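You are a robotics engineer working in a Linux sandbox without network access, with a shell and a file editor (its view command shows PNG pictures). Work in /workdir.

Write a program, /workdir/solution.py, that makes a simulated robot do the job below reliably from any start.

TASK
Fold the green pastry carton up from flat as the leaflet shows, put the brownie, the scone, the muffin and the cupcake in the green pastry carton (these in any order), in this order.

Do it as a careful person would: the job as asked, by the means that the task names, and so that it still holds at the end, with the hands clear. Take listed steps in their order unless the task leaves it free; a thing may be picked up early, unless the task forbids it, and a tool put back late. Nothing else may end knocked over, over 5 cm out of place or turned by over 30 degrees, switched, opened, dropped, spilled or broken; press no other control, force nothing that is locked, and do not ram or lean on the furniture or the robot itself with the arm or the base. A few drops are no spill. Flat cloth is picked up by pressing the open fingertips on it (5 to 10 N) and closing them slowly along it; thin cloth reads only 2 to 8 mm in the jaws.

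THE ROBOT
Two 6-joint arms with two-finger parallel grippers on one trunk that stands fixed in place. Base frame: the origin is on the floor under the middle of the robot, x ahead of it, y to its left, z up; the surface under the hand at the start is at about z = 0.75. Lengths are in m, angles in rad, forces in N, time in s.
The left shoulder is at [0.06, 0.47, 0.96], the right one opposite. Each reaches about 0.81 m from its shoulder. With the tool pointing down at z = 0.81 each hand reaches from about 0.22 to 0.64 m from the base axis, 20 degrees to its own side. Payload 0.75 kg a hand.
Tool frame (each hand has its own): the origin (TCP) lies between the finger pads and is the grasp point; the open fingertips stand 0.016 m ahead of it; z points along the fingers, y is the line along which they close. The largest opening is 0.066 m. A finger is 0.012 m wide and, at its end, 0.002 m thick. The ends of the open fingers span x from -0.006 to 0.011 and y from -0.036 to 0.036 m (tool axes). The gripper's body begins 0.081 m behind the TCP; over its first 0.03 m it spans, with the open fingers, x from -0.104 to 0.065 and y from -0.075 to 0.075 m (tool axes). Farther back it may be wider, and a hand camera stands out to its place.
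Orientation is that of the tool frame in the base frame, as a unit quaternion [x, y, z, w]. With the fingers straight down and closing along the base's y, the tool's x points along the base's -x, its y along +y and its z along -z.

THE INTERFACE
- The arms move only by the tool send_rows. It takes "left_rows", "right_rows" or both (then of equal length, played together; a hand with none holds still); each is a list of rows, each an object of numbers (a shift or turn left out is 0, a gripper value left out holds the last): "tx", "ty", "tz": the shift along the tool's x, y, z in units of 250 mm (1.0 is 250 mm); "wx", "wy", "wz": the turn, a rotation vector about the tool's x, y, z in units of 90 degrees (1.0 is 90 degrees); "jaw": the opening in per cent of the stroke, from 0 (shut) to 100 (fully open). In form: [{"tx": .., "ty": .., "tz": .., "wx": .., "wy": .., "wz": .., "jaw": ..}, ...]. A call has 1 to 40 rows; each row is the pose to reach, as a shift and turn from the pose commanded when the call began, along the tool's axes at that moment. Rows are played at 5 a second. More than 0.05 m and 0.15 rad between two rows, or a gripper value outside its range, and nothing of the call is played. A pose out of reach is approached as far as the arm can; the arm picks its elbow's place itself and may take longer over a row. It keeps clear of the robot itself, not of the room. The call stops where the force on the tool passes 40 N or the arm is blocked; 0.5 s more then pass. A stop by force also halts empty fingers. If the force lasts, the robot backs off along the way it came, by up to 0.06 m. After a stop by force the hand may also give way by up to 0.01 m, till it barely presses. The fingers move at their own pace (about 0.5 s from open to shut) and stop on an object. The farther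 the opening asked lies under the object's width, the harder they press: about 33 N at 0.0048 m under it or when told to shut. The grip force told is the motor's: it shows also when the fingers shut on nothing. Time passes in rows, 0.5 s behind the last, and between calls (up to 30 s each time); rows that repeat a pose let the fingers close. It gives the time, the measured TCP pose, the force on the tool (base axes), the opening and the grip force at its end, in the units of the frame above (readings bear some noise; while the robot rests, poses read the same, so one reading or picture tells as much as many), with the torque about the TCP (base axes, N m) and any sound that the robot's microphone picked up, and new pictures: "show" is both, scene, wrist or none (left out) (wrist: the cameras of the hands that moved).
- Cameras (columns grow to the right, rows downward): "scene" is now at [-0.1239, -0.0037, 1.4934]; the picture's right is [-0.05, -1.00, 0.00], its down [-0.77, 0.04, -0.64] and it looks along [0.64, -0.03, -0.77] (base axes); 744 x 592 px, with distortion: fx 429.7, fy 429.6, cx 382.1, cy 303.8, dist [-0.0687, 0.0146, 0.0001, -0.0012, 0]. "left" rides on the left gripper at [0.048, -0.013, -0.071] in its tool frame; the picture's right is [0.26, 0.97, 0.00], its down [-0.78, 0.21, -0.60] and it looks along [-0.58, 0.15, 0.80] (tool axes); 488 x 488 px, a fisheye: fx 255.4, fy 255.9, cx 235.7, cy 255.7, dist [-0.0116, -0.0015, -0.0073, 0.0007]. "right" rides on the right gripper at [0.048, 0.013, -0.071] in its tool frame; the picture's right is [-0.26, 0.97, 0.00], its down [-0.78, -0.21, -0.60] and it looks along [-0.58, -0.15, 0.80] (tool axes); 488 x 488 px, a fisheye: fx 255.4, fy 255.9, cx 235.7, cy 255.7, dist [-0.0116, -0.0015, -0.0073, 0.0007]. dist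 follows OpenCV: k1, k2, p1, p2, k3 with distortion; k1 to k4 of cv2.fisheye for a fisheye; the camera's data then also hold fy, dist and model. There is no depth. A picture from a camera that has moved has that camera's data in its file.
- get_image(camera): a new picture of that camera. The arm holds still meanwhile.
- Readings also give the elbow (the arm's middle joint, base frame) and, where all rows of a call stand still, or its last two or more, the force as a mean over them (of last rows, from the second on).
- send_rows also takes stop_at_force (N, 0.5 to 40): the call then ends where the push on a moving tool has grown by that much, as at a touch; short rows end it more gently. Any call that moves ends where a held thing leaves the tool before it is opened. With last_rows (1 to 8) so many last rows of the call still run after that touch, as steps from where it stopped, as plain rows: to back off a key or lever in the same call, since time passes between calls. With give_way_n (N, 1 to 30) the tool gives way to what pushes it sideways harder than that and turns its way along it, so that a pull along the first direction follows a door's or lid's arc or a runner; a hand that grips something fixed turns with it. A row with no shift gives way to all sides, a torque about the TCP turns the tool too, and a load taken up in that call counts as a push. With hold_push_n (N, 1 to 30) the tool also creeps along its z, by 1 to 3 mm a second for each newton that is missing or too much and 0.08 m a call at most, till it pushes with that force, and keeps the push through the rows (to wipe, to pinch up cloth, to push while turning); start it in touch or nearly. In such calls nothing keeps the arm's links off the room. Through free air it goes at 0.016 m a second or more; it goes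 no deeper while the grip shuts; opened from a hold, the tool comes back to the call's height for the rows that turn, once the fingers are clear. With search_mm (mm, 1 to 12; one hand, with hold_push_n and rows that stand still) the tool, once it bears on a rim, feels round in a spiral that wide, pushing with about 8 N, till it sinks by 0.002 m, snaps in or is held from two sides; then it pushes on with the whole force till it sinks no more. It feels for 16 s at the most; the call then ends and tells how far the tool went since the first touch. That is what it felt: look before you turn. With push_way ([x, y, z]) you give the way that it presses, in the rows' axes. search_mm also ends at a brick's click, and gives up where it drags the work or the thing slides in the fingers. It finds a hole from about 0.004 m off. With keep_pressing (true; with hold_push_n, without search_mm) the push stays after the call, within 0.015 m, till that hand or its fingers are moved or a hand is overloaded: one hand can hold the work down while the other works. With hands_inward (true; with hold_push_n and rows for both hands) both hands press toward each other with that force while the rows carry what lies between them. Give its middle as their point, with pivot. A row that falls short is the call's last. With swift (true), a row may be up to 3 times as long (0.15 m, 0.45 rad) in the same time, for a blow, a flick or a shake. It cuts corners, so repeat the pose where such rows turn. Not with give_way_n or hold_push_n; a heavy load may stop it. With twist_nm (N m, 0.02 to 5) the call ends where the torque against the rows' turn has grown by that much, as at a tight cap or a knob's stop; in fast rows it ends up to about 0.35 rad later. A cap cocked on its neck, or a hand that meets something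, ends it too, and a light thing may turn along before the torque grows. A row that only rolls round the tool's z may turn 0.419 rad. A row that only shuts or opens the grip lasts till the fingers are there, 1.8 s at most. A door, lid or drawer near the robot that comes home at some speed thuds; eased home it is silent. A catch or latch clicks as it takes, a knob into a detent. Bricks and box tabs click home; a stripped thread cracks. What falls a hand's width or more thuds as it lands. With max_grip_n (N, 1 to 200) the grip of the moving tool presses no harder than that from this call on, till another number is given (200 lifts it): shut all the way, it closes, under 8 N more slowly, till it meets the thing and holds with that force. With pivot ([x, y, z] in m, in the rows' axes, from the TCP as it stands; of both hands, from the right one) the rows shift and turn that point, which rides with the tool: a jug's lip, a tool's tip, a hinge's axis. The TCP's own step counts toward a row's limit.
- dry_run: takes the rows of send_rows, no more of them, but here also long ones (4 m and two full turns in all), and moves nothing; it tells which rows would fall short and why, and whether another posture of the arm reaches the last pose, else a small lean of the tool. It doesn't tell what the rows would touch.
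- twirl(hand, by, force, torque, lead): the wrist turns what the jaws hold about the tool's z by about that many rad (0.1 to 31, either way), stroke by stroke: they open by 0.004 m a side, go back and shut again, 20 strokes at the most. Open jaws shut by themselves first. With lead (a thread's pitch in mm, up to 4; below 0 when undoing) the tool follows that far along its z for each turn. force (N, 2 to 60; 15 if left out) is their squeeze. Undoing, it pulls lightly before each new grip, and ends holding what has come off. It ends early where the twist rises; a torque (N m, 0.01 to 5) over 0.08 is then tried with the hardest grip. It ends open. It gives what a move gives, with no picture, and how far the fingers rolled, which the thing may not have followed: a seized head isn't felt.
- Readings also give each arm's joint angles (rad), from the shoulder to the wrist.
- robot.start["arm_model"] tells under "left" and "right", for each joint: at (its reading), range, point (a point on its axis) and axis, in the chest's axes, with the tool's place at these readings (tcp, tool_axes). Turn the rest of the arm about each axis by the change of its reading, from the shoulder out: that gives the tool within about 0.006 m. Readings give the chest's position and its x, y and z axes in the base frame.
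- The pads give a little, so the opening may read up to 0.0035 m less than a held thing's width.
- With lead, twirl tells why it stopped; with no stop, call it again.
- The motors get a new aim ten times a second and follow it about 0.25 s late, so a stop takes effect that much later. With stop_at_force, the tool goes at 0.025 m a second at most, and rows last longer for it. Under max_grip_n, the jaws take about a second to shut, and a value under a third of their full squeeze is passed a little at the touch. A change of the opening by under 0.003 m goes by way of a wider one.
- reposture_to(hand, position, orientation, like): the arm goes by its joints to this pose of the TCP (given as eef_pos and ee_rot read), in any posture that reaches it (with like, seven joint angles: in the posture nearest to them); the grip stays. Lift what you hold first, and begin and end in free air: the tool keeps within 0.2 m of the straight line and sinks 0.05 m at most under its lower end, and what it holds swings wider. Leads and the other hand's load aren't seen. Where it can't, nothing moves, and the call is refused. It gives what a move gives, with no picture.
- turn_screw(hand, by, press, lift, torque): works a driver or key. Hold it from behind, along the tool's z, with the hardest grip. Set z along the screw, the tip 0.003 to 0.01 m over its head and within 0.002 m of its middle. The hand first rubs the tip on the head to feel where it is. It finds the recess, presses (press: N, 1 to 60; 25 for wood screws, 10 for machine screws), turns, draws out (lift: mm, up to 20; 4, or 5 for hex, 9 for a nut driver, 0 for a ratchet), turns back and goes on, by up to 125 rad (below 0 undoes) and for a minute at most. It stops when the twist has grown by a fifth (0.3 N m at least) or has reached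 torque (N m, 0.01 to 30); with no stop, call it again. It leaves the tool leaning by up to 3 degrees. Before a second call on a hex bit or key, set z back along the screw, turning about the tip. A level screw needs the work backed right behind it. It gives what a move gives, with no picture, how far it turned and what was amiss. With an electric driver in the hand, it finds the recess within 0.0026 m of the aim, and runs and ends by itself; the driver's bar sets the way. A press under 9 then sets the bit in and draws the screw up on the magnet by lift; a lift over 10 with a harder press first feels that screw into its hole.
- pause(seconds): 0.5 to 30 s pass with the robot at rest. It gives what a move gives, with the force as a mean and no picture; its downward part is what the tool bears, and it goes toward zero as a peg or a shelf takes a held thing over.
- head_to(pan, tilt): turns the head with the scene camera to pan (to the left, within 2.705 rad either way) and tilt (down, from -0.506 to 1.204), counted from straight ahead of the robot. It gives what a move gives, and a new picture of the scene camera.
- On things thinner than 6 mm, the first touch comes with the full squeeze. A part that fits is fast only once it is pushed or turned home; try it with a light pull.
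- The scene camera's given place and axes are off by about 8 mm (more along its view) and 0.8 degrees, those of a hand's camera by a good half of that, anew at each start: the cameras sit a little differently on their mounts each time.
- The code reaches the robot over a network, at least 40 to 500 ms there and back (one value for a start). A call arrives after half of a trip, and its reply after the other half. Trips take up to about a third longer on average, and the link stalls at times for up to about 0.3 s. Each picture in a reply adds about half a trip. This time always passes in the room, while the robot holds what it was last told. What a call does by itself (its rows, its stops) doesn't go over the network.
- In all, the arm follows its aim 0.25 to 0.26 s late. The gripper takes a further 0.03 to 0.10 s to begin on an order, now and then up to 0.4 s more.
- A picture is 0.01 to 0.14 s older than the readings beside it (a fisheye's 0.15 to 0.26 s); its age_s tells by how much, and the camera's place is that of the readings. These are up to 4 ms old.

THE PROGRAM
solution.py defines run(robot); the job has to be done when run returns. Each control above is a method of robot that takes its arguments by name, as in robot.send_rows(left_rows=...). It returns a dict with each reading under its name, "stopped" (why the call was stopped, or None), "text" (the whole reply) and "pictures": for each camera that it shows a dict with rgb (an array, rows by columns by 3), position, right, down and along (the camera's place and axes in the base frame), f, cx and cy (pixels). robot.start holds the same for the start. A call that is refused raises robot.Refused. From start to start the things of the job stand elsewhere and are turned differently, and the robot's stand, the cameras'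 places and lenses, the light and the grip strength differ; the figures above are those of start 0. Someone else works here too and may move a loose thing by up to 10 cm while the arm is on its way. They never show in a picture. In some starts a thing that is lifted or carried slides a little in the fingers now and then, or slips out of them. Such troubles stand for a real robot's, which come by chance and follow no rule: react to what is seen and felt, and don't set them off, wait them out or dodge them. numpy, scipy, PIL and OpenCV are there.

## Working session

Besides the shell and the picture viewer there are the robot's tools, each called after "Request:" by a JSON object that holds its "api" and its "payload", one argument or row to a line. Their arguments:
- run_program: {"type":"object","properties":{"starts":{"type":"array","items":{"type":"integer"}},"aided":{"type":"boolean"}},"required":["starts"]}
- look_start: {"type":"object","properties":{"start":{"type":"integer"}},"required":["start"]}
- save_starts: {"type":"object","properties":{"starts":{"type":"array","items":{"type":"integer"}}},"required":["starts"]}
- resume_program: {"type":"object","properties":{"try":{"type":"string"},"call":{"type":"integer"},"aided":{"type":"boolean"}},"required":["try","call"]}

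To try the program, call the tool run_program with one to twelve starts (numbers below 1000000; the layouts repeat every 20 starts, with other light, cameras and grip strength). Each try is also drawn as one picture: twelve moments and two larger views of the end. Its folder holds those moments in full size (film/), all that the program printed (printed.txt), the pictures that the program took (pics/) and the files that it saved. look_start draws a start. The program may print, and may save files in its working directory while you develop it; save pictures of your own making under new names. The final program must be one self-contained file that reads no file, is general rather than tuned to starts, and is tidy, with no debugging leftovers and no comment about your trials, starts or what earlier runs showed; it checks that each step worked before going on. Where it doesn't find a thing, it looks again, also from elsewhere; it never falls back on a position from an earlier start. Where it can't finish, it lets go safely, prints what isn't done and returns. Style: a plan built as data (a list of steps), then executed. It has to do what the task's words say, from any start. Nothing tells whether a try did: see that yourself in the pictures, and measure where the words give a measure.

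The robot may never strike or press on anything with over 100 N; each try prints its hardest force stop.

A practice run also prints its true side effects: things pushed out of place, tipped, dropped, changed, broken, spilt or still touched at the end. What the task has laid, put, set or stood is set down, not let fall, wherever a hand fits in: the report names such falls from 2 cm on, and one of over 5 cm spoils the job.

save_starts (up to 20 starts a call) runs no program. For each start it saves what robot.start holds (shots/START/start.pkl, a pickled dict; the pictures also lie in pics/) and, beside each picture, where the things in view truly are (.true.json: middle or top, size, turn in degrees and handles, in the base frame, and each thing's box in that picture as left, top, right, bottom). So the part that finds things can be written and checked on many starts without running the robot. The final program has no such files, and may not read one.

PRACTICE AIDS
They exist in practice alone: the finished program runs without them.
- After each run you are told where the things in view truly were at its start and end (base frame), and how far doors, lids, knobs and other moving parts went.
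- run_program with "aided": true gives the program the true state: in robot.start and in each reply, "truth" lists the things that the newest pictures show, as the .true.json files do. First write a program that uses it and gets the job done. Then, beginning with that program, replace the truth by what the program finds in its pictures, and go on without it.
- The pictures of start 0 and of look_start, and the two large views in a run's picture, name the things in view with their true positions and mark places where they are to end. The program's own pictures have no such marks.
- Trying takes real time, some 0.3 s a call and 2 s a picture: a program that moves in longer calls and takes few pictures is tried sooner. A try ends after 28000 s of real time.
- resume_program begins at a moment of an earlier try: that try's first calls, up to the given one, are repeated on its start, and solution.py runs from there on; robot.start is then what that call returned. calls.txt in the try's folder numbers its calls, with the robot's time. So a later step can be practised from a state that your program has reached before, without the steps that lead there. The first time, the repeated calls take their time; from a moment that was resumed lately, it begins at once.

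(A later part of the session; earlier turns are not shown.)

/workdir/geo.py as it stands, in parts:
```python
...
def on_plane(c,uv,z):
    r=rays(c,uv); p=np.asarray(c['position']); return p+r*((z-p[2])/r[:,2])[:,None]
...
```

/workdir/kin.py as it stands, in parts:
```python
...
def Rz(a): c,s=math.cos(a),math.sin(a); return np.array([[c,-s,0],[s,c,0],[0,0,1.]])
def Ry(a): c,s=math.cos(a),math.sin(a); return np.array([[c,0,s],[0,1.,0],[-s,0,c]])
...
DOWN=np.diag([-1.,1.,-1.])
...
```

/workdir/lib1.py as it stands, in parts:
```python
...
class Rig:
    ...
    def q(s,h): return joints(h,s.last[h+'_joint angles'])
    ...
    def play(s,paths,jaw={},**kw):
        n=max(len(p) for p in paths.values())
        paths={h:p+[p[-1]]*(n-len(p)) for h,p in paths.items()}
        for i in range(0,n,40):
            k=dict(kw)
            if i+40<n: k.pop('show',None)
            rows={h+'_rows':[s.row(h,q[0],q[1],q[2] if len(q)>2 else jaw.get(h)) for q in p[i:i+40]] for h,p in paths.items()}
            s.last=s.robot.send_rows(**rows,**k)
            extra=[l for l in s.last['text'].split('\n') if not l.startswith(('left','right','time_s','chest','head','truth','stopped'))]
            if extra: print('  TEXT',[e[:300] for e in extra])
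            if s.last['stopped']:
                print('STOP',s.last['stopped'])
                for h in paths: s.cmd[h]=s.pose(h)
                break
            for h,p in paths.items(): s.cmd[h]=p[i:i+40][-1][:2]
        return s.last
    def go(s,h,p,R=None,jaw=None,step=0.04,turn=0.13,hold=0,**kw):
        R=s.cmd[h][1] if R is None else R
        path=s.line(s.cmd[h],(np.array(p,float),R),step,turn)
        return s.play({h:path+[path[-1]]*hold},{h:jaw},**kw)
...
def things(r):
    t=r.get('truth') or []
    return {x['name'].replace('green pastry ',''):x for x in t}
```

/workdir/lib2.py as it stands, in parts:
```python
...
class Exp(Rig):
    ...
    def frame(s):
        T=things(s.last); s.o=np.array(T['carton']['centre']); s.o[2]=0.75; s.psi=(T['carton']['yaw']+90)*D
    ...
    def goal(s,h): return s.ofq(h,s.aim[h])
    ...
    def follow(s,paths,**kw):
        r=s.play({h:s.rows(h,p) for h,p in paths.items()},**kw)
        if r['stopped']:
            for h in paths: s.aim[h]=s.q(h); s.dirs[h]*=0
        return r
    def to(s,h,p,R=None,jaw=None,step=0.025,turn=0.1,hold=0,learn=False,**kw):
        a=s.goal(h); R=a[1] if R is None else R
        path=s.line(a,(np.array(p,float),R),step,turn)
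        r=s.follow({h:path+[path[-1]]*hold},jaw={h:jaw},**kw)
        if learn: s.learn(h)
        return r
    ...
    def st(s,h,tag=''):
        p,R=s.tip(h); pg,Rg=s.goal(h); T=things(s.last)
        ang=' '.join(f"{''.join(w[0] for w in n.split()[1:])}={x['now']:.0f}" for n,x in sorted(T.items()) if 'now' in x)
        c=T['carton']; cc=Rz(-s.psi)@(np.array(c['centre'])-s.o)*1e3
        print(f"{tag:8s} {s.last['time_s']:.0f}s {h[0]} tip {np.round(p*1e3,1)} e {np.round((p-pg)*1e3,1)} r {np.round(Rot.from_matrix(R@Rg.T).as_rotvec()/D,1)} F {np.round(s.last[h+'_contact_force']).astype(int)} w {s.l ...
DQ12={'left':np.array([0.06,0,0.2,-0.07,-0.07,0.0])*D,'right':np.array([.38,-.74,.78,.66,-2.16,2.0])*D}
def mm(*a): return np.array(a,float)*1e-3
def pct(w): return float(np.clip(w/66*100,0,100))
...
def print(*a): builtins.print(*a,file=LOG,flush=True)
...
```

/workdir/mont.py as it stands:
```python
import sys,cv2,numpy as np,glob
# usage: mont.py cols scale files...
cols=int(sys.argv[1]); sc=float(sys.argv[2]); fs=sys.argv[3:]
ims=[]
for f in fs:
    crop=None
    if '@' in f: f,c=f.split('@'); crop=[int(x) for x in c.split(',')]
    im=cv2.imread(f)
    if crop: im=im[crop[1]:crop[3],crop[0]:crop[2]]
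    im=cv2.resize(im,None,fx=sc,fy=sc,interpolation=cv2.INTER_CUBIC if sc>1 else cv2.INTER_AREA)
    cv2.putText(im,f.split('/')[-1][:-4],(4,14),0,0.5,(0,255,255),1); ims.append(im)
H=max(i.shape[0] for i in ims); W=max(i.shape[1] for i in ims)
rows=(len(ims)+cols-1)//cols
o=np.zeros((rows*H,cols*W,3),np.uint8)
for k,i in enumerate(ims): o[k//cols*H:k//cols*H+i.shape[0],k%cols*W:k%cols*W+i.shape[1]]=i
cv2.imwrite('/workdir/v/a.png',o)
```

Request:
{"api": "run_program", "payload": {
  "starts": [12],
  "aided": true
}}

```text
start 12: the program ran to its end; ended at 114 s after 67 calls; force stops 0; side effects: pastry carton is still touched; picture: runs/007_start12/film.png
truly, at the start (base frame, m): green pastry carton middle [0.384, 0.145, 0.751], turned -85.0 degrees; brownie middle [0.436, -0.225, 0.767], turned -79.0 degrees; green pastry carton inside top [0.388, 0.146, 0.752], turned -85.0 degrees; scone middle [0.347, -0.241, 0.77], turned -69.0 degrees; muffin middle [0.331, -0.153, 0.776], turned -64.0 degrees; cupcake middle [0.419, -0.136, 0.78], turned -74.0 degrees; green pastry carton front wall middle [0.303, 0.138, 0.751], turned to 0.0 degrees (shut 90.0, open 0.0); steel platter middle [0.383, -0.189, 0.755], turned -79.0 degrees; green pastry carton right front ear middle [0.316, 0.014, 0.751], turned to 0.0 degrees (shut 90.0, open 0.0); green pastry carton right outer wall middle [0.396, 0.024, 0.751], turned to 0.0 degrees (shut 90.0, open 0.0); green pastry carton right wall top middle [0.398, 0.001, 0.751], turned to 0.0 degrees (shut 90.0, open 0.0); green pastry carton back wall middle [0.466, 0.153, 0.751], turned to -0.0 degrees (shut 90.0, open 0.0); green pastry carton right inner wall middle [0.4, -0.022, 0.751],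 turned to 0.0 degrees (shut 90.0, open 0.0); green pastry carton right back ear middle [0.476, 0.029, 0.751], turned to 0.0 degrees (shut 90.0, open 0.0); green pastry carton left front ear middle [0.292, 0.262, 0.751], turned to 0.0 degrees (shut 90.0, open 0.0); green pastry carton left outer wall middle [0.373, 0.267, 0.751], turned to 0.0 degrees (shut 90.0, open 0.0)
truly, at the end (base frame, m): green pastry carton middle [0.408, 0.145, 0.751], turned -85.0 degrees; brownie middle [0.436, -0.225, 0.767], turned -79.0 degrees; green pastry carton inside top [0.412, 0.145, 0.752], turned -85.0 degrees; scone middle [0.347, -0.241, 0.77], turned -69.0 degrees; muffin middle [0.331, -0.153, 0.776], turned -64.0 degrees; cupcake middle [0.419, -0.136, 0.78], turned -74.0 degrees; green pastry carton right outer wall middle [0.419, 0.023, 0.751], turned to 0.0 degrees (shut 90.0, open 0.0); green pastry carton right wall top middle [0.422, 0.0, 0.751], turned to 0.1 degrees (shut 90.0, open 0.0); green pastry carton front wall middle [0.326, 0.137, 0.751], turned to 0.2 degrees (shut 90.0, open 0.0); green pastry carton right front ear middle [0.339, 0.013, 0.752], turned to 1.1 degrees (shut 90.0, open 0.0); green pastry carton right inner wall middle [0.424, -0.023, 0.751], turned to 0.0 degrees (shut 90.0, open 0.0); green pastry carton left front ear middle [0.316, 0.261, 0.751], turned to 0.9 degrees (shut 90.0, open 0.0); green pastry carton right back ear middle [0.5, 0.028, 0.751], turned to 0.1 degrees (shut 90.0, open 0.0); green pastry carton back wall middle [0.49, 0.152, 0.751], turned to 0.9 degrees (shut 90.0, open 0.0); green pastry carton left outer wall middle [0.397, 0.266, 0.751], turned to 0.2 degrees (shut 90.0, open 0.0); green pastry carton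 left wall top middle [0.394, 0.289, 0.751], turned to 0.0 degrees (shut 90.0, open 0.0)
truly, parts that move: green pastry carton front wall turns from 90 (shut) to 0 (open) degrees: 0 at the start, 0 to 6.4 on the way, 0.2 at the end; green pastry carton right front ear turns from 90 (shut) to 0 (open) degrees: 0 at the start, 0 to 1.5 on the way, 1.1 at the end; green pastry carton right outer wall turns from 90 (shut) to 0 (open) degrees: 0 at the start, -0.1 to 0.1 on the way, 0 at the end; green pastry carton right wall top turns from 90 (shut) to 0 (open) degrees: 0 at the start, 0 to 0.1 on the way, 0.1 at the end; green pastry carton back wall turns from 90 (shut) to 0 (open) degrees: -0 at the start, -0 to 0.9 on the way, 0.9 at the end; green pastry carton right inner wall turns from 90 (shut) to 0 (open) degrees: 0 at the start, 0 to 0 on the way, 0 at the end; green pastry carton right back ear turns from 90 (shut) to 0 (open) degrees: 0 at the start, 0 to 0.1 on the way, 0.1 at the end; green pastry carton left front ear turns from 90 (shut) to 0 (open) degrees: 0 at the start, 0 to 1.8 on the way, 0.9 at the end
```

```bash
cd /workdir; R=$(ls -d runs/* | tail -1); sed 's/ bw=.*//' $R/log.txt | cut -c1-150
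```

```text
above    6s l tip [-79.4  19.   97.6] e [-0.4 -1.  -1.7] r [-0.1 -0.1  0.4] F [ 3 -6  1] w 62.0 g 0 | c [0 0 1] -0 t0
f2       12s l tip [-78.7  20.7   0.6] e [0.3 0.7 4.7] r [ 0.2 -0.2  0. ] F [ 0  2 17] w 62.3 g 0 | c [0 0 1] -0 t0
pinch    14s l tip [-79.7  19.6   0.7] e [-3.7 -0.4  4.7] r [ 0.3  0.3 -0.6] F [-12  10  15] w 59.2 g 2 | c [0 0 1] -0 t0
-1 0.2 0.0527 8.5 [-74.2  17.8   0.7]
0 0.8 0.0527 2.1 [-74.4  17.6   1.2]
1 0.3 0.04 1.2 [-69.5  17.2   1.7]
up       22s l tip [-69.3  18.   13.1] e [ 6.7 -2.   0.6] r [-0.6 -0.3  0.6] F [ 6 -6 -6] w 7.7 g 0 | c [-1 -2  1] 1 t0
f4       27s l tip [-79.5  19.5   0.6] e [-0.5 -0.5  4.7] r [ 0.1 -0.1 -0.2] F [-2  3 18] w 62.6 g 0 | c [0 0 1] 1 t0
pinch    30s l tip [-80.2  20.1   0.3] e [-4.2  0.1  4.3] r [ 0.3  0.3 -0.4] F [-13  11  19] w 60.5 g 5 | c [0 0 1] 1 t0
-1 0.1 0.0542 3.2 [-75.3  17.7   0.7]
0 0.7 0.0542 3.5 [-75.1  17.7   1.2]
1 0.3 0.0391 1.2 [-69.2  17.4   1.8]
up       37s l tip [-70.5  18.2  13.1] e [ 5.5 -1.8  0.6] r [-0.4 -0.1  0.8] F [ 4 -6 -5] w 17.0 g 0 | c [-3 -2  1] 1 t0
f7       42s l tip [-78.   20.4   0.6] e [1.  0.4 4.7] r [ 0.1 -0.3 -0.2] F [-2  5 15] w 62.3 g 0 | c [0 0 1] 1 t0
pinch    44s l tip [-75.9  18.    0.2] e [ 0.1 -2.   4.2] r [-0.1 -0.2 -0.4] F [-8  7  9] w 47.1 g 6 | c [ 4 -1  1] -0 t0
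-1 1.0 0.0465 6.4 [-76.   17.5   1.1]
0 2.1 0.0465 6.0 [-75.8  18.    0.8]
1 3.0 0.0465 5.7 [-76.   17.5   1.4]
2 4.3 0.0465 5.7 [-76.   17.7   1.9]
4 6.4 0.0465 6.2 [-75.8  17.5   3.1]
7 0.3 0.0295 0.3 [-72.   17.8   3.1]
up       55s l tip [-72.9  20.9  15.6] e [2.9 0.9 0.2] r [0.  0.1 0.4] F [ 3 -2 -5] w 8.7 g 0 | c [ 0 -1  1] 1 t0
f20      60s l tip [-76.9  19.9   1.4] e [ 2.1 -0.1  6. ] r [-0.3 -0.2  0.2] F [ 2  2 16] w 61.4 g 0 | c [0 0 1] 1 t0
pinch    63s l tip [-78.4  14.3   1.4] e [-2.4 -5.7  5.9] r [-0.6 -0.1 -0.7] F [-8  4 12] w 0.0 g 16 | c [24 -5  1] -0 t0
-1 0.1 0.0 16.4 [-77.9  14.1   1.3]
up       66s l tip [-75.3  18.8  11.1] e [ 0.7 -1.2 -0.4] r [0.1 0.1 0.1] F [ 1 -3 -6] w 0.0 g 16 | c [24 -5  1] -0 t0
hold     78s r tip [  4.6 -69.2  11.9] e [ 4.6  5.8 14.9] r [ 1.2 -1.3  0.2] F [ -5 -10  13] w 0.0 g 16 | c [4 6 1] -0 t0
t15      82s l tip [-97.4  50.8   6.2] e [0.1 0.8 0.3] r [-0.  -0.  -0.3] F [ 1 -1  4] w 30.4 g 0 | c [4 6 1] -0 t0
     B [-111.9   50.8    2.3] 0.2
t15      84s l tip [-98.2  51.    3.4] e [-0.7  1.   1.5] r [ 0.   0.  -0.3] F [ 0  0 10] w 30.7 g 0 | c [4 6 1] -0 t0
     B [-112.7   51.    -0.5] 0.2
t15      85s l tip [-97.3  50.4   3.8] e [-4.8  0.4  1.9] r [ 0.2  0.1 -0.4] F [-13  11  13] w 31.3 g 2 | c [4 6 1] -0 t0
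     B [-111.8   50.4   -0.1] 0.2
t15      86s l tip [-96.9  50.2   4. ] e [-7.4  0.2  2.1] r [ 0.4  0.2 -0.5] F [-14  12  15] w 31.6 g 2 | c [5 6 1] -0 t0
     B [-111.4   50.2    0.1] 0.2
t15      88s l tip [-96.4  50.9   4. ] e [-9.9  0.9  2.1] r [ 0.8  0.4 -0.7] F [-18  14  19] w 32.2 g 3 | c [5 6 1] -0 t0
     B [-110.9   50.9    0.1] 0.2
t15      89s l tip [-96.6  50.4   3.6] e [-13.1   0.4   1.7] r [ 1.   0.6 -1. ] F [-20  14  20] w 32.5 g 4 | c [5 7 1] -0 t0
     B [-111.1   50.4   -0.3] 0.2
t15      90s l tip [-81.6  51.4   6.9] e [1.9 1.4 2. ] r [0.1 0.1 0.5] F [ 0  1 -5] w 30.4 g 0 | c [5 7 1] -0 t0
     B [-96.1  51.4   3. ] 0.2
t15      92s l tip [-81.   51.1   8. ] e [2.5 1.1 0.2] r [0.1 0.  0.5] F [ 0  0 -6] w 30.4 g 0 | c [5 7 1] -0 t0
     B [-95.5  51.1   4.2] 0.2
t15      94s l tip [-81.2  50.9  11.6] e [ 0.3  0.9 -0.2] r [0.2 0.2 0.5] F [-1  1 -6] w 30.4 g 0 | c [5 7 1] -0 t0
     B [-95.7  50.9   7.8] 0.2
t15      95s l tip [-80.2  50.5  17.7] e [-0.6  0.5 -0.2] r [0.3 0.1 0.2] F [-2  1 -6] w 30.4 g 0 | c [5 7 1] -0 t0
     B [-94.6  50.5  13.8] 0.2
t30      100s l tip [-98.4  49.3  17.7] e [ 0.6 -0.7  8.2] r [ 0.1 -0.2  0. ] F [1 0 3] w 30.4 g 0 | c [5 7 1] -0 t0
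     B [-111.4   49.3   10.2] 0.2
t30      101s l tip [-98.9  50.1  12.8] e [0.1 0.1 7.3] r [ 0.3 -0.1 -0.1] F [-1  2  4] w 30.4 g 0 | c [5 7 1] -0 t0
     B [-111.9   50.1    5.3] 0.2
t30      103s l tip [-93.7  51.3  12.6] e [0.3 1.3 7.1] r [ 0.3 -0.   0. ] F [-5  6  3] w 30.4 g 0 | c [5 7 1] -0 t0
     B [-106.7   51.3    5.1] 0.2
t30      104s l tip [-90.9  51.2  13. ] e [0.1 1.2 7.5] r [ 0.2  0.  -0. ] F [-4  6  3] w 30.4 g 0 | c [5 7 1] -0 t0
     B [-103.9   51.2    5.5] 0.2
t30      105s l tip [-87.8  50.8  13.2] e [0.2 0.8 7.7] r [ 0.2 -0.  -0.1] F [-5  6  3] w 30.4 g 0 | c [5 7 1] -0 t0
     B [-100.8   50.8    5.7] 0.2
t30      107s l tip [-84.   51.   13.8] e [1.  1.  8.3] r [ 0.1 -0.   0. ] F [-4  6  4] w 30.4 g 0 | c [5 7 1] -0 t0
     B [-97.   51.    6.3] 0.2
t30      108s l tip [-83.7  50.8  15.8] e [1.3 0.8 7.3] r [ 0.2 -0.   0. ] F [-1  0 -7] w 30.4 g 0 | c [5 7 1] -0 t0
     B [-96.7  50.8   8.3] 0.2
t30      110s l tip [-82.5  50.6  19.8] e [2.5 0.6 8.3] r [-0.1 -0.2  0.3] F [ 0 -2 -6] w 30.4 g 0 | c [5 7 1] -0 t0
     B [-95.5  50.6  12.3] 0.2
t30      111s l tip [-82.9  51.7  21.8] e [0.1 1.7 6.3] r [0.4 0.  0.1] F [-2  1 -7] w 30.4 g 0 | c [5 8 1] -0 t0
     B [-95.9  51.7  14.3] 0.2
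t30      113s l tip [-80.6  51.9  28.2] e [0.4 1.9 6.7] r [0.4 0.  0.2] F [-1  2 -7] w 30.4 g 0 | c [5 8 1] -0 t0
     B [-93.6  51.9  20.7] 0.2
```

```bash
cd /workdir
python3 - <<'EOF'
exec(open('/workdir/geo.py').read())
import pickle
s=pickle.load(open('/workdir/shots/12/start.pkl','rb')); c=s['pictures']['scene']
print(on_plane(c,[[250,358],[450,360]],0.75))
EOF
cat > e1.py <<'EOF'
def run(robot):
    g=Exp(robot,DQ12); g.psi=5.4*D; h='left'
    g.go('right',[0.33,-0.35,1.05],DOWN); g.aim['right']=g.q('right')
    B=Rz(-90*D)@DOWN
    def pose(uA,zA,v,w,roll,jw=None):
        R=Ry(roll*D)@B; d=Ry(roll*D)@np.array([-1.,0,0])
        return mm(uA,v,zA)+d*w/2000,R,pct(w if jw is None else jw)
    g.to(h,mm(0,0,90),B,jaw=100,learn=True); g.to(h,mm(0,0,40),learn=True); g.to(h,mm(0,0,15),learn=True)
    g.to(h,mm(0,0,-1),step=0.005); g.st(h,'press')
    g.to(h,mm(-72,0,-1),step=0.008); g.st(h,'drag')
    g.to(h,mm(-72,0,25),show='both'); g.st(h,'up'); g.frame(); g.psi=(things(g.last)['carton']['yaw']+90)*D
    p,R,j=pose(-46,15,0,66,-12); g.to(h,p,R,jaw=j,step=0.01,show='wrist'); g.st(h,'over')
    g.follow({h:[pose(-46,z,0,66,-12) for z in (10,5,1,-3,-3)]}); g.st(h,'land')
    g.follow({h:[pose(-46,-3,0,58,-12,0)]*8},max_grip_n=8,show='wrist'); g.st(h,'pinch')
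    for roll in (-8,-4,0,5,10,15,20,25,30,35):
        w=g.last['left_width']*1e3
        g.follow({h:[pose(-46,-3,0,w,roll,0)]*2},show='wrist' if roll in (5,20,35) else 'none'); g.st(h,f'r{roll}')
    g.follow({h:[pose(-46,-3,0,66,35)]*3},max_grip_n=200,show='wrist'); g.st(h,'open')
    p,R=g.goal(h); g.to(h,p+[0,0,0.08],show='both'); g.st(h,'up')
EOF
cat geo.py kin.py lib1.py lib2.py e1.py > solution.py
```

```text
[[ 0.24965475  0.29184911  0.75      ]
 [ 0.24553493 -0.1487665   0.75      ]]
```

Request:
{"api": "run_program", "payload": {
  "starts": [12],
  "aided": true
}}

```text
start 12: the program ran to its end; ended at 40 s after 22 calls; force stops 0; side effects: none; picture: runs/008_start12/film.png
truly, at the start (base frame, m): green pastry carton middle [0.384, 0.145, 0.751], turned -85.0 degrees; brownie middle [0.436, -0.225, 0.767], turned -79.0 degrees; green pastry carton inside top [0.388, 0.146, 0.752], turned -85.0 degrees; scone middle [0.347, -0.241, 0.77], turned -69.0 degrees; muffin middle [0.331, -0.153, 0.776], turned -64.0 degrees; cupcake middle [0.419, -0.136, 0.78], turned -74.0 degrees; green pastry carton front wall middle [0.303, 0.138, 0.751], turned to 0.0 degrees (shut 90.0, open 0.0); steel platter middle [0.383, -0.189, 0.755], turned -79.0 degrees; green pastry carton right front ear middle [0.316, 0.014, 0.751], turned to 0.0 degrees (shut 90.0, open 0.0); green pastry carton right outer wall middle [0.396, 0.024, 0.751], turned to 0.0 degrees (shut 90.0, open 0.0); green pastry carton right wall top middle [0.398, 0.001, 0.751], turned to 0.0 degrees (shut 90.0, open 0.0); green pastry carton back wall middle [0.466, 0.153, 0.751], turned to -0.0 degrees (shut 90.0, open 0.0); green pastry carton right inner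 wall middle [0.4, -0.022, 0.751], turned to 0.0 degrees (shut 90.0, open 0.0); green pastry carton right back ear middle [0.476, 0.029, 0.751], turned to 0.0 degrees (shut 90.0, open 0.0); green pastry carton left front ear middle [0.292, 0.262, 0.751], turned to 0.0 degrees (shut 90.0, open 0.0); green pastry carton left outer wall middle [0.373, 0.267, 0.751], turned to 0.0 degrees (shut 90.0, open 0.0)
truly, at the end (base frame, m): green pastry carton middle [0.353, 0.14, 0.751], turned -86.0 degrees; brownie middle [0.436, -0.225, 0.767], turned -79.0 degrees; green pastry carton inside top [0.357, 0.14, 0.752], turned -86.0 degrees; scone middle [0.347, -0.241, 0.77], turned -69.0 degrees; muffin middle [0.331, -0.153, 0.776], turned -64.0 degrees; cupcake middle [0.419, -0.136, 0.78], turned -74.0 degrees; green pastry carton front wall middle [0.271, 0.133, 0.751], turned to 0.1 degrees (shut 90.0, open 0.0); green pastry carton left front ear middle [0.263, 0.258, 0.751], turned to 0.0 degrees (shut 90.0, open 0.0); green pastry carton right front ear middle [0.283, 0.009, 0.751], turned to 0.0 degrees (shut 90.0, open 0.0); green pastry carton left outer wall middle [0.344, 0.261, 0.751], turned to 0.0 degrees (shut 90.0, open 0.0); green pastry carton right outer wall middle [0.363, 0.018, 0.751], turned to 0.0 degrees (shut 90.0, open 0.0); green pastry carton back wall middle [0.435, 0.146, 0.751], turned to 0.0 degrees (shut 90.0, open 0.0); green pastry carton left wall top middle [0.342, 0.285, 0.751], turned to -0.0 degrees (shut 90.0, open 0.0); green pastry carton right wall top middle [0.365, -0.005, 0.751], turned to -0.0 degrees (shut 90.0, open 0.0); green pastry carton left inner wall middle [0.34, 0.308, 0.751], turned to -0.0 degrees (shut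 90.0, open 0.0); green pastry carton right inner wall middle [0.367, -0.028, 0.751], turned to -0.0 degrees (shut 90.0, open 0.0)
truly, parts that move: green pastry carton front wall turns from 90 (shut) to 0 (open) degrees: 0 at the start, 0 to 0.1 on the way, 0.1 at the end; green pastry carton right front ear turns from 90 (shut) to 0 (open) degrees: 0 at the start, 0 to 0 on the way, 0 at the end; green pastry carton right outer wall turns from 90 (shut) to 0 (open) degrees: 0 at the start, 0 to 0 on the way, 0 at the end; green pastry carton right wall top turns from 90 (shut) to 0 (open) degrees: 0 at the start, 0 to 0 on the way, -0 at the end; green pastry carton back wall turns from 90 (shut) to 0 (open) degrees: -0 at the start, -0 to -0 on the way, 0 at the end; green pastry carton right inner wall turns from 90 (shut) to 0 (open) degrees: 0 at the start, 0 to 0 on the way, -0 at the end; green pastry carton right back ear turns from 90 (shut) to 0 (open) degrees: 0 at the start, 0 to 0 on the way, 0 at the end; green pastry carton left front ear turns from 90 (shut) to 0 (open) degrees: 0 at the start, 0 to 0 on the way, 0 at the end
```

```bash
cd /workdir; R=$(ls -d runs/* | tail -1); sed 's/ r \[[^]]*\]//; s/ l[a-z]*=[-0-9]*//g; s/ r[a-z]*=[-0-9]*//g' $R/log.txt | cut -c1-150; python3 mont.py 3 1 $(ls $R/pics/*left.png | tail -7 | head -6| sed 's/$/@0,60,488,400/')
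```

```text
press    10s l tip [-0.   2.1  0.8] e [-0.   2.1  1.8] F [-3  2  9] w 65.4 g 0 | c [0 0 1] -0 t0 bw=0 fw=-0
drag     13s l tip [-65.4   0.    1.4] e [6.6 0.  2.4] F [ 8 -6  0] w 65.7 g 0 | c [-37  -2   1] -0 t0 bw=0 fw=0
up       15s l tip [-69.9   0.2  23.8] e [ 2.1  0.2 -1.2] F [ 1  0 -5] w 66.0 g 0 | c [-38  -2   1] -0 t0 bw=0 fw=0
over     17s l tip [-74.9  -1.    7.7] e [ 3.3 -1.  -0.4] F [ 4 -7 -4] w 66.0 g 0 | c [0 0 1] 0 t0 bw=0 fw=0
land     19s l tip [-74.9  -0.3   7.6] e [ 3.4 -0.3 17.5] F [ 1 -1  3] w 66.0 g 0 | c [0 0 1] 0 t0 bw=0 fw=0
pinch    22s l tip [-69.7  -1.2   9.3] e [ 4.7 -1.2 18.3] F [-1  4  2] w 19.8 g 0 | c [7 0 1] 0 t0 bw=0 fw=0
r-8      23s l tip [-51.4   0.7  13.9] e [ 4.4  0.7 18.3] F [-6  8  2] w 0.0 g 14 | c [7 0 1] 0 t0 bw=0 fw=0
r-4      24s l tip [-43.   -0.9  15.9] e [ 3.  -0.9 18.9] F [-6  7  2] w 0.0 g 13 | c [7 0 1] 0 t0 bw=0 fw=0
r0       26s l tip [-43.6  -1.2  15.8] e [ 2.4 -1.2 18.8] F [-6  7  3] w 0.0 g 13 | c [7 0 1] 0 t0 bw=0 fw=0
r5       27s l tip [-42.9  -0.8  15.1] e [ 3.1 -0.8 18.1] F [-5  8  3] w 0.0 g 13 | c [7 0 1] 0 t0 bw=0 fw=0
r10      29s l tip [-44.   -0.3  15.3] e [ 2.  -0.3 18.3] F [-7  8  2] w 0.0 g 13 | c [7 0 1] 0 t0 bw=0 fw=0
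r15      30s l tip [-44.4  -0.4  15.5] e [ 1.6 -0.4 18.5] F [-8  7  2] w 0.0 g 13 | c [7 0 1] 0 t0 bw=0 fw=0
r20      32s l tip [-44.1  -0.8  15.3] e [ 1.9 -0.8 18.3] F [-6  6  2] w 0.0 g 13 | c [7 0 1] 0 t0 bw=0 fw=0
r25      33s l tip [-43.6   0.2  15.7] e [ 2.4  0.2 18.7] F [-8  7  2] w 0.0 g 13 | c [7 0 1] 0 t0 bw=0 fw=0
r30      35s l tip [-44.4  -0.   15. ] e [ 1.6 -0.  18. ] F [-9  7  4] w 0.0 g 13 | c [7 0 1] 0 t0 bw=0 fw=0
r35      36s l tip [-44.1  -0.5  15.1] e [ 1.9 -0.5 18.1] F [-9  8  3] w 0.0 g 13 | c [7 0 1] 0 t0 bw=0 fw=0
open     38s l tip [-73.1  -0.8  32.4] e [-0.  -0.8 16.4] F [10 -8 -5] w 66.0 g 0 | c [7 0 1] -1 t0 bw=0 fw=0
up       40s l tip [-73.1   0.6 111.2] e [-0.1  0.6 15.3] F [-1  1 -5] w 66.0 g 0 | c [7 0 1] -1 t0 bw=0 fw=0
```

View /workdir/v/a.png

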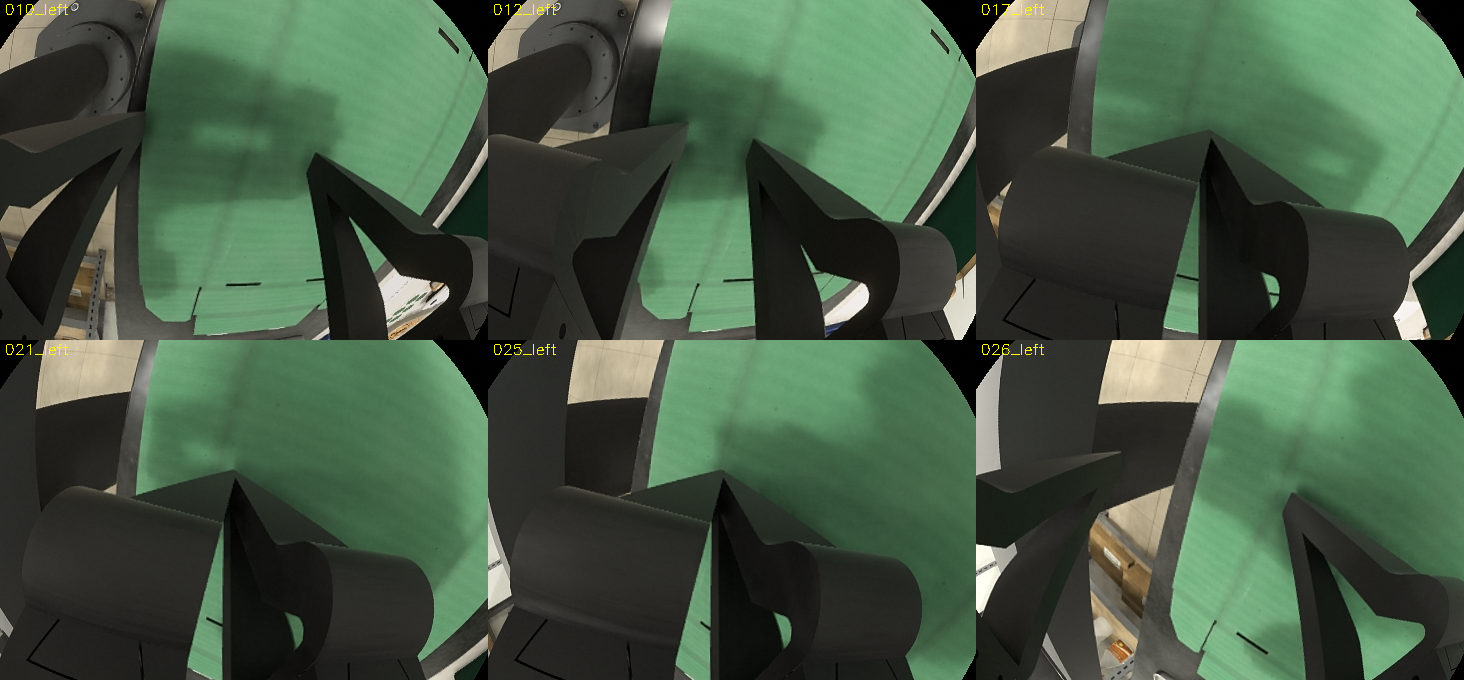

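```bash
cd /workdir; python3 - <<'EOF'
s=open('lib1.py').read()
s=s.replace("""if not l.startswith(('left','right','time_s','chest','head','truth','stopped'))]""","""if not (l.startswith(('left_','right_','time_s','chest','head','truth')) or 'joints allow' in l)]""")
open('lib1.py','w').write(s)
s=open('e1.py').read()
s=s.replace("""g.to(h,mm(0,0,-1),step=0.005); g.st(h,'press')
    g.to(h,mm(-72,0,-1),step=0.008); g.st(h,'drag')
    g.to(h,mm(-72,0,25),show='both')""","""g.to(h,mm(0,0,-3),step=0.005); g.st(h,'press')
    g.to(h,mm(0,0,-9),step=0.005); g.st(h,'press'); g.to(h,mm(0,0,-16),step=0.005); g.st(h,'press'); print(g.last['text']); g.to(h,mm(0,0,20),learn=True); g.st(h,'up'); g.to(h,mm(0,0,15),learn=True); g.to(h,mm(0,0,10),learn=True); g.to(h,mm(0,0,5),learn=True); g.st(h,'up')
    g.to(h,mm(0,0,-4),step=0.005); g.st(h,'press')
    g.to(h,mm(-78,0,-4),step=0.008); g.st(h,'drag')
    g.to(h,mm(-72,0,25),show='both')""")
open('e1.py','w').write(s)
EOF
cat geo.py kin.py lib1.py lib2.py e1.py > solution.py
```

```text
(no output)
```

Request:
{"api": "run_program", "payload": {
  "starts": [12],
  "aided": true
}}

```text
start 12: the program ran to its end; ended at 49 s after 29 calls; force stops 0; side effects: none; picture: runs/009_start12/film.png
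truly, at the start (base frame, m): green pastry carton middle [0.384, 0.145, 0.751], turned -85.0 degrees; brownie middle [0.436, -0.225, 0.767], turned -79.0 degrees; green pastry carton inside top [0.388, 0.146, 0.752], turned -85.0 degrees; scone middle [0.347, -0.241, 0.77], turned -69.0 degrees; muffin middle [0.331, -0.153, 0.776], turned -64.0 degrees; cupcake middle [0.419, -0.136, 0.78], turned -74.0 degrees; green pastry carton front wall middle [0.303, 0.138, 0.751], turned to 0.0 degrees (shut 90.0, open 0.0); steel platter middle [0.383, -0.189, 0.755], turned -79.0 degrees; green pastry carton right front ear middle [0.316, 0.014, 0.751], turned to 0.0 degrees (shut 90.0, open 0.0); green pastry carton right outer wall middle [0.396, 0.024, 0.751], turned to 0.0 degrees (shut 90.0, open 0.0); green pastry carton right wall top middle [0.398, 0.001, 0.751], turned to 0.0 degrees (shut 90.0, open 0.0); green pastry carton back wall middle [0.466, 0.153, 0.751], turned to -0.0 degrees (shut 90.0, open 0.0); green pastry carton right inner wall middle [0.4, -0.022, 0.751], turned to 0.0 degrees (shut 90.0, open 0.0); green pastry carton right back ear middle [0.476, 0.029, 0.751], turned to 0.0 degrees (shut 90.0, open 0.0); green pastry carton left front ear middle [0.292, 0.262, 0.751], turned to 0.0 degrees (shut 90.0, open 0.0); green pastry carton left outer wall middle [0.373, 0.267, 0.751], turned to 0.0 degrees (shut 90.0, open 0.0)
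truly, at the end (base frame, m): green pastry carton middle [0.329, 0.137, 0.751], turned -83.0 degrees; brownie middle [0.436, -0.225, 0.767], turned -79.0 degrees; green pastry carton inside top [0.333, 0.138, 0.752], turned -83.0 degrees; scone middle [0.347, -0.241, 0.77], turned -69.0 degrees; muffin middle [0.331, -0.153, 0.776], turned -64.0 degrees; cupcake middle [0.419, -0.136, 0.78], turned -74.0 degrees; green pastry carton front wall middle [0.247, 0.127, 0.751], turned to 0.1 degrees (shut 90.0, open 0.0); green pastry carton left front ear middle [0.233, 0.251, 0.751], turned to 0.0 degrees (shut 90.0, open 0.0); green pastry carton right front ear middle [0.265, 0.003, 0.751], turned to 0.0 degrees (shut 90.0, open 0.0); green pastry carton left outer wall middle [0.313, 0.258, 0.751], turned to 0.0 degrees (shut 90.0, open 0.0); green pastry carton right outer wall middle [0.345, 0.016, 0.751], turned to 0.0 degrees (shut 90.0, open 0.0); green pastry carton back wall middle [0.41, 0.148, 0.751], turned to 0.0 degrees (shut 90.0, open 0.0); green pastry carton left wall top middle [0.31, 0.281, 0.751], turned to -0.0 degrees (shut 90.0, open 0.0); green pastry carton right wall top middle [0.348, -0.007, 0.751], turned to -0.0 degrees (shut 90.0, open 0.0); green pastry carton left inner wall middle [0.307, 0.304, 0.751], turned to -0.0 degrees (shut 90.0, open 0.0); green pastry carton right inner wall middle [0.35, -0.03, 0.751], turned to -0.0 degrees (shut 90.0, open 0.0)
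truly, parts that move: green pastry carton front wall turns from 90 (shut) to 0 (open) degrees: 0 at the start, 0 to 0.1 on the way, 0.1 at the end; green pastry carton right front ear turns from 90 (shut) to 0 (open) degrees: 0 at the start, 0 to 0 on the way, 0 at the end; green pastry carton right outer wall turns from 90 (shut) to 0 (open) degrees: 0 at the start, 0 to 0 on the way, 0 at the end; green pastry carton right wall top turns from 90 (shut) to 0 (open) degrees: 0 at the start, 0 to 0 on the way, -0 at the end; green pastry carton back wall turns from 90 (shut) to 0 (open) degrees: -0 at the start, -0 to -0 on the way, 0 at the end; green pastry carton right inner wall turns from 90 (shut) to 0 (open) degrees: 0 at the start, 0 to 0 on the way, -0 at the end; green pastry carton right back ear turns from 90 (shut) to 0 (open) degrees: 0 at the start, 0 to 0 on the way, 0 at the end; green pastry carton left front ear turns from 90 (shut) to 0 (open) degrees: 0 at the start, 0 to 0 on the way, 0 at the end
```

```bash
cd /workdir; R=$(ls -d runs/* | tail -1); grep -v "^left_\|^right_\|^chest\|^truth" $R/log.txt | sed 's/ r \[[^]]*\]//; s/ l[a-z]*=[-0-9]*//g; s/ r[a-z]*=[-0-9]*//g' | cut -c1-250; python3 mont.py 3 1 $(ls $R/pics/*left.png | tail -7 | head -6| sed 's/$/@0,60,488,400/')
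```

```text
press    10s l tip [1.  0.7 0.8] e [1.  0.7 3.8] F [-1  1 11] w 65.7 g 0 | c [1 0 1] -0 t0 bw=0 fw=0
press    12s l tip [1.  0.7 0.8] e [1.  0.7 9.8] F [-7  6 21] w 65.7 g 0 | c [1 0 1] -0 t0 bw=0 fw=0
press    13s l tip [1.3 0.4 0.8] e [ 1.3  0.4 16.8] F [-14  14  30] w 65.7 g 0 | c [1 0 1] -0 t0 bw=0 fw=0
time_s: 13.2
left joints allow a turn about the tool's z of: [2.269, -3.665]
head pan, tilt: [0.0, 0.953]
up       14s l tip [-0.3  2.2 15.4] e [-0.3  2.2 -4.6] F [-1  0 -5] w 66.0 g 0 | c [1 0 1] -0 t0 bw=0 fw=0
up       18s l tip [1.1 0.6 5.8] e [1.1 0.6 0.8] F [ 2 -1  3] w 66.0 g 0 | c [1 0 1] -0 t0 bw=0 fw=0
press    19s l tip [-0.2  0.7  0.3] e [-0.2  0.7  4.3] F [ 1  1 14] w 66.0 g 0 | c [1 0 1] -0 t0 bw=0 fw=0
drag     22s l tip [-72.   -2.    1.7] e [ 6.  -2.   5.7] F [ 8 -6  2] w 65.4 g 0 | c [-55  -3   1] 2 t0 bw=0 fw=0
up       24s l tip [-76.3  -0.6  21.6] e [-4.3 -0.6 -3.4] F [-1  0 -5] w 66.0 g 0 | c [-56  -3   1] 2 t0 bw=0 fw=0
  TEXT ["left hand out of reach, approached as far as the arm can: row 7 (row 7: the arm would meet the robot's body; short by 0.006 m and 0.017 rad)"]
over     27s l tip [-71.6   0.6  10. ] e [6.6 0.6 1.8] F [ 5 -8 -3] w 66.0 g 0 | c [0 0 1] 0 t0 bw=0 fw=0
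  TEXT ["left hand out of reach, approached as far as the arm can: row 1 (row 1: the arm would meet the robot's body; short by 0.009 m and 0.017 rad)"]
land     28s l tip [-71.4   0.4  10.4] e [ 6.9  0.4 20.3] F [ 5 -8 -1] w 66.0 g 0 | c [0 0 1] 0 t0 bw=0 fw=0
pinch    31s l tip [-68.9   0.   11.6] e [ 5.4  0.  20.7] F [-2  3  0] w 23.6 g 0 | c [0 0 1] 0 t0 bw=0 fw=0
r-8      32s l tip [-53.5   0.   17.4] e [ 4.2  0.  22. ] F [-4  7  1] w 0.0 g 0 | c [0 0 1] 0 t0 bw=0 fw=0
r-4      34s l tip [-42.6  -0.7  19.7] e [ 3.4 -0.7 22.7] F [-6  8  3] w 0.0 g 0 | c [0 0 1] 0 t0 bw=0 fw=0
r0       35s l tip [-42.9  -0.7  20.9] e [ 3.1 -0.7 23.9] F [-6  7  1] w 0.0 g 0 | c [0 0 1] 0 t0 bw=0 fw=0
r5       36s l tip [-43.2  -0.4  20.5] e [ 2.8 -0.4 23.5] F [-7  7  2] w 0.0 g 0 | c [0 0 1] 0 t0 bw=0 fw=0
r10      38s l tip [-42.6  -0.9  20.4] e [ 3.4 -0.9 23.4] F [-7  6  2] w 0.0 g 0 | c [0 0 1] 0 t0 bw=0 fw=0
r15      39s l tip [-43.2  -1.   21.1] e [ 2.8 -1.  24.1] F [-6  7  3] w 0.0 g 0 | c [0 0 1] 0 t0 bw=0 fw=0
r20      41s l tip [-42.6  -1.1  20.6] e [ 3.4 -1.1 23.6] F [-8  8  3] w 0.0 g 0 | c [0 0 1] 0 t0 bw=0 fw=0
r25      42s l tip [-42.2  -1.2  20.2] e [ 3.8 -1.2 23.2] F [-8  7  3] w 0.0 g 0 | c [0 0 1] 0 t0 bw=0 fw=0
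r30      44s l tip [-42.9  -0.9  20. ] e [ 3.1 -0.9 23. ] F [-8  8  3] w 0.0 g 0 | c [0 0 1] 0 t0 bw=0 fw=0
r35      45s l tip [-42.8  -1.5  20.3] e [ 3.2 -1.5 23.3] F [-8  6  3] w 0.0 g 0 | c [0 0 1] 0 t0 bw=0 fw=0
open     47s l tip [-72.3  -2.   38.1] e [ 0.7 -2.  22.2] F [ 9 -7 -4] w 65.7 g 0 | c [0 0 1] 0 t0 bw=0 fw=0
up       49s l tip [-71.2  -1.1 116.3] e [ 1.8 -1.1 20.3] F [-2  1 -5] w 65.7 g 0 | c [0 0 1] 0 t0 bw=0 fw=0
```

View /workdir/v/a.png

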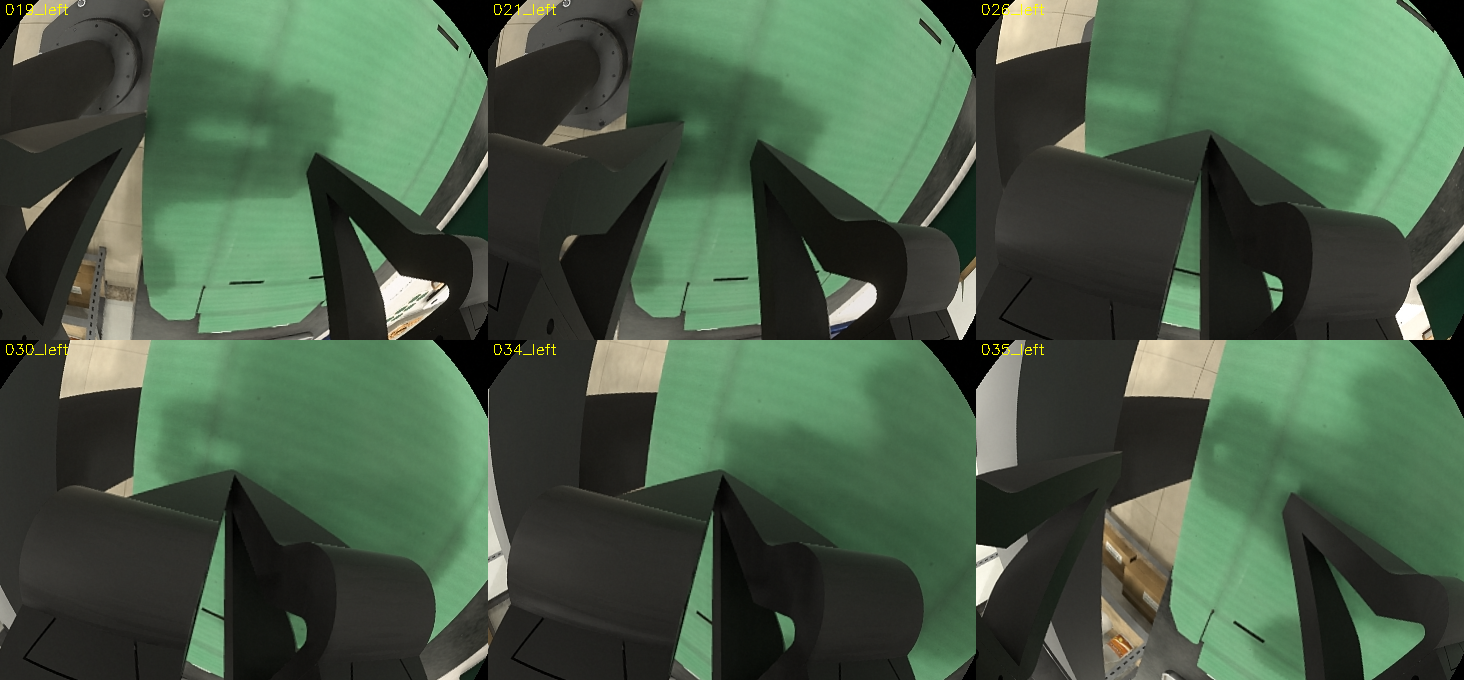

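```bash
cd /workdir
python3 - <<'EOF'
s=open('lib1.py').read()
s=s.replace("""            if s.last['stopped']:
""","""            if 'out of reach' in s.last['text'] and not s.last['stopped']: s.last['stopped']='reach'
            if s.last['stopped']:
""")
open('lib1.py','w').write(s)
s=open('e1.py').read()
s=s.replace("""g.to(h,mm(0,0,-3),step=0.005); g.st(h,'press')
    g.to(h,mm(0,0,-9),step=0.005); g.st(h,'press'); g.to(h,mm(0,0,-16),step=0.005); g.st(h,'press'); print(g.last['text']); g.to(h,mm(0,0,20),learn=True); g.st(h,'up'); g.to(h,mm(0,0,15),learn=True); ""","")
s=s.replace("66,-12","64,-5").replace("58,-12","58,-5").replace("(-8,-4,0,5,","(-2,1,5,").replace("mm(-78,0,-4)","mm(-76,0,-5)")
open('e1.py','w').write(s)
EOF
cat geo.py kin.py lib1.py lib2.py e1.py > solution.py
```

```text
(no output)
```

Request:
{"api": "run_program", "payload": {
  "starts": [12],
  "aided": true
}}

```text
start 12: the program ran to its end; ended at 44 s after 23 calls; force stops 0; side effects: none; picture: runs/010_start12/film.png
truly, at the start (base frame, m): green pastry carton middle [0.384, 0.145, 0.751], turned -85.0 degrees; brownie middle [0.436, -0.225, 0.767], turned -79.0 degrees; green pastry carton inside top [0.388, 0.146, 0.752], turned -85.0 degrees; scone middle [0.347, -0.241, 0.77], turned -69.0 degrees; muffin middle [0.331, -0.153, 0.776], turned -64.0 degrees; cupcake middle [0.419, -0.136, 0.78], turned -74.0 degrees; green pastry carton front wall middle [0.303, 0.138, 0.751], turned to 0.0 degrees (shut 90.0, open 0.0); steel platter middle [0.383, -0.189, 0.755], turned -79.0 degrees; green pastry carton right front ear middle [0.316, 0.014, 0.751], turned to 0.0 degrees (shut 90.0, open 0.0); green pastry carton right outer wall middle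 [0.396, 0.024, 0.751], turned to 0.0 degrees (shut 90.0, open 0.0); green pastry carton right wall top middle [0.398, 0.001, 0.751], turned to 0.0 degrees (shut 90.0, open 0.0); green pastry carton back wall middle [0.466, 0.153, 0.751], turned to -0.0 degrees (shut 90.0, open 0.0); green pastry carton right inner wall middle [0.4, -0.022, 0.751], turned to 0.0 degrees (shut 90.0, open 0.0); green pastry carton right back ear middle [0.476, 0.029, 0.751], turned to 0.0 degrees (shut 90.0, open 0.0); green pastry carton left front ear middle [0.292, 0.262, 0.751], turned to 0.0 degrees (shut 90.0, open 0.0); green pastry carton left outer wall middle [0.373, 0.267, 0.751], turned to 0.0 degrees (shut 90.0, open 0.0)
truly, at the end (base frame, m): green pastry carton middle [0.349, 0.135, 0.751], turned -83.0 degrees; brownie middle [0.436, -0.225, 0.767], turned -79.0 degrees; green pastry carton inside top [0.353, 0.135, 0.752], turned -83.0 degrees; scone middle [0.347, -0.241, 0.77], turned -69.0 degrees; muffin middle [0.331, -0.153, 0.776], turned -64.0 degrees; cupcake middle [0.419, -0.136, 0.78], turned -74.0 degrees; green pastry carton front wall middle [0.269, 0.125, 0.759], turned to 20.9 degrees (shut 90.0, open 0.0); green pastry carton left front ear middle [0.256, 0.249, 0.758], turned to -0.0 degrees (shut 90.0, open 0.0); green pastry carton right front ear middle [0.285, 0.002, 0.758], turned to -0.0 degrees (shut 90.0, open 0.0); green pastry carton left outer wall middle [0.335, 0.256, 0.751], turned to 0.9 degrees (shut 90.0, open 0.0); green pastry carton right outer wall middle [0.363, 0.014, 0.751], turned to 0.4 degrees (shut 90.0, open 0.0); green pastry carton left wall top middle [0.332, 0.279, 0.752], turned to -0.0 degrees (shut 90.0, open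 0.0); green pastry carton back wall middle [0.431, 0.144, 0.751], turned to -0.0 degrees (shut 90.0, open 0.0); green pastry carton right wall top middle [0.366, -0.01, 0.751], turned to -0.0 degrees (shut 90.0, open 0.0); green pastry carton left inner wall middle [0.33, 0.302, 0.752], turned to -0.0 degrees (shut 90.0, open 0.0); green pastry carton right inner wall middle [0.369, -0.032, 0.751], turned to -0.0 degrees (shut 90.0, open 0.0)
truly, parts that move: green pastry carton front wall turns from 90 (shut) to 0 (open) degrees: 0 at the start, 0 to 44.8 on the way, 20.9 at the end; green pastry carton right front ear turns from 90 (shut) to 0 (open) degrees: 0 at the start, 0 to 0 on the way, -0 at the end; green pastry carton right outer wall turns from 90 (shut) to 0 (open) degrees: 0 at the start, 0 to 0.4 on the way, 0.4 at the end; green pastry carton right wall top turns from 90 (shut) to 0 (open) degrees: 0 at the start, 0 to 0 on the way, -0 at the end; green pastry carton back wall turns from 90 (shut) to 0 (open) degrees: -0 at the start, -0 to -0 on the way, -0 at the end; green pastry carton right inner wall turns from 90 (shut) to 0 (open) degrees: 0 at the start, 0 to 0 on the way, -0 at the end; green pastry carton right back ear turns from 90 (shut) to 0 (open) degrees: 0 at the start, 0 to 0 on the way, 0 at the end; green pastry carton left front ear turns from 90 (shut) to 0 (open) degrees: 0 at the start, 0 to 0 on the way, -0 at the end
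```

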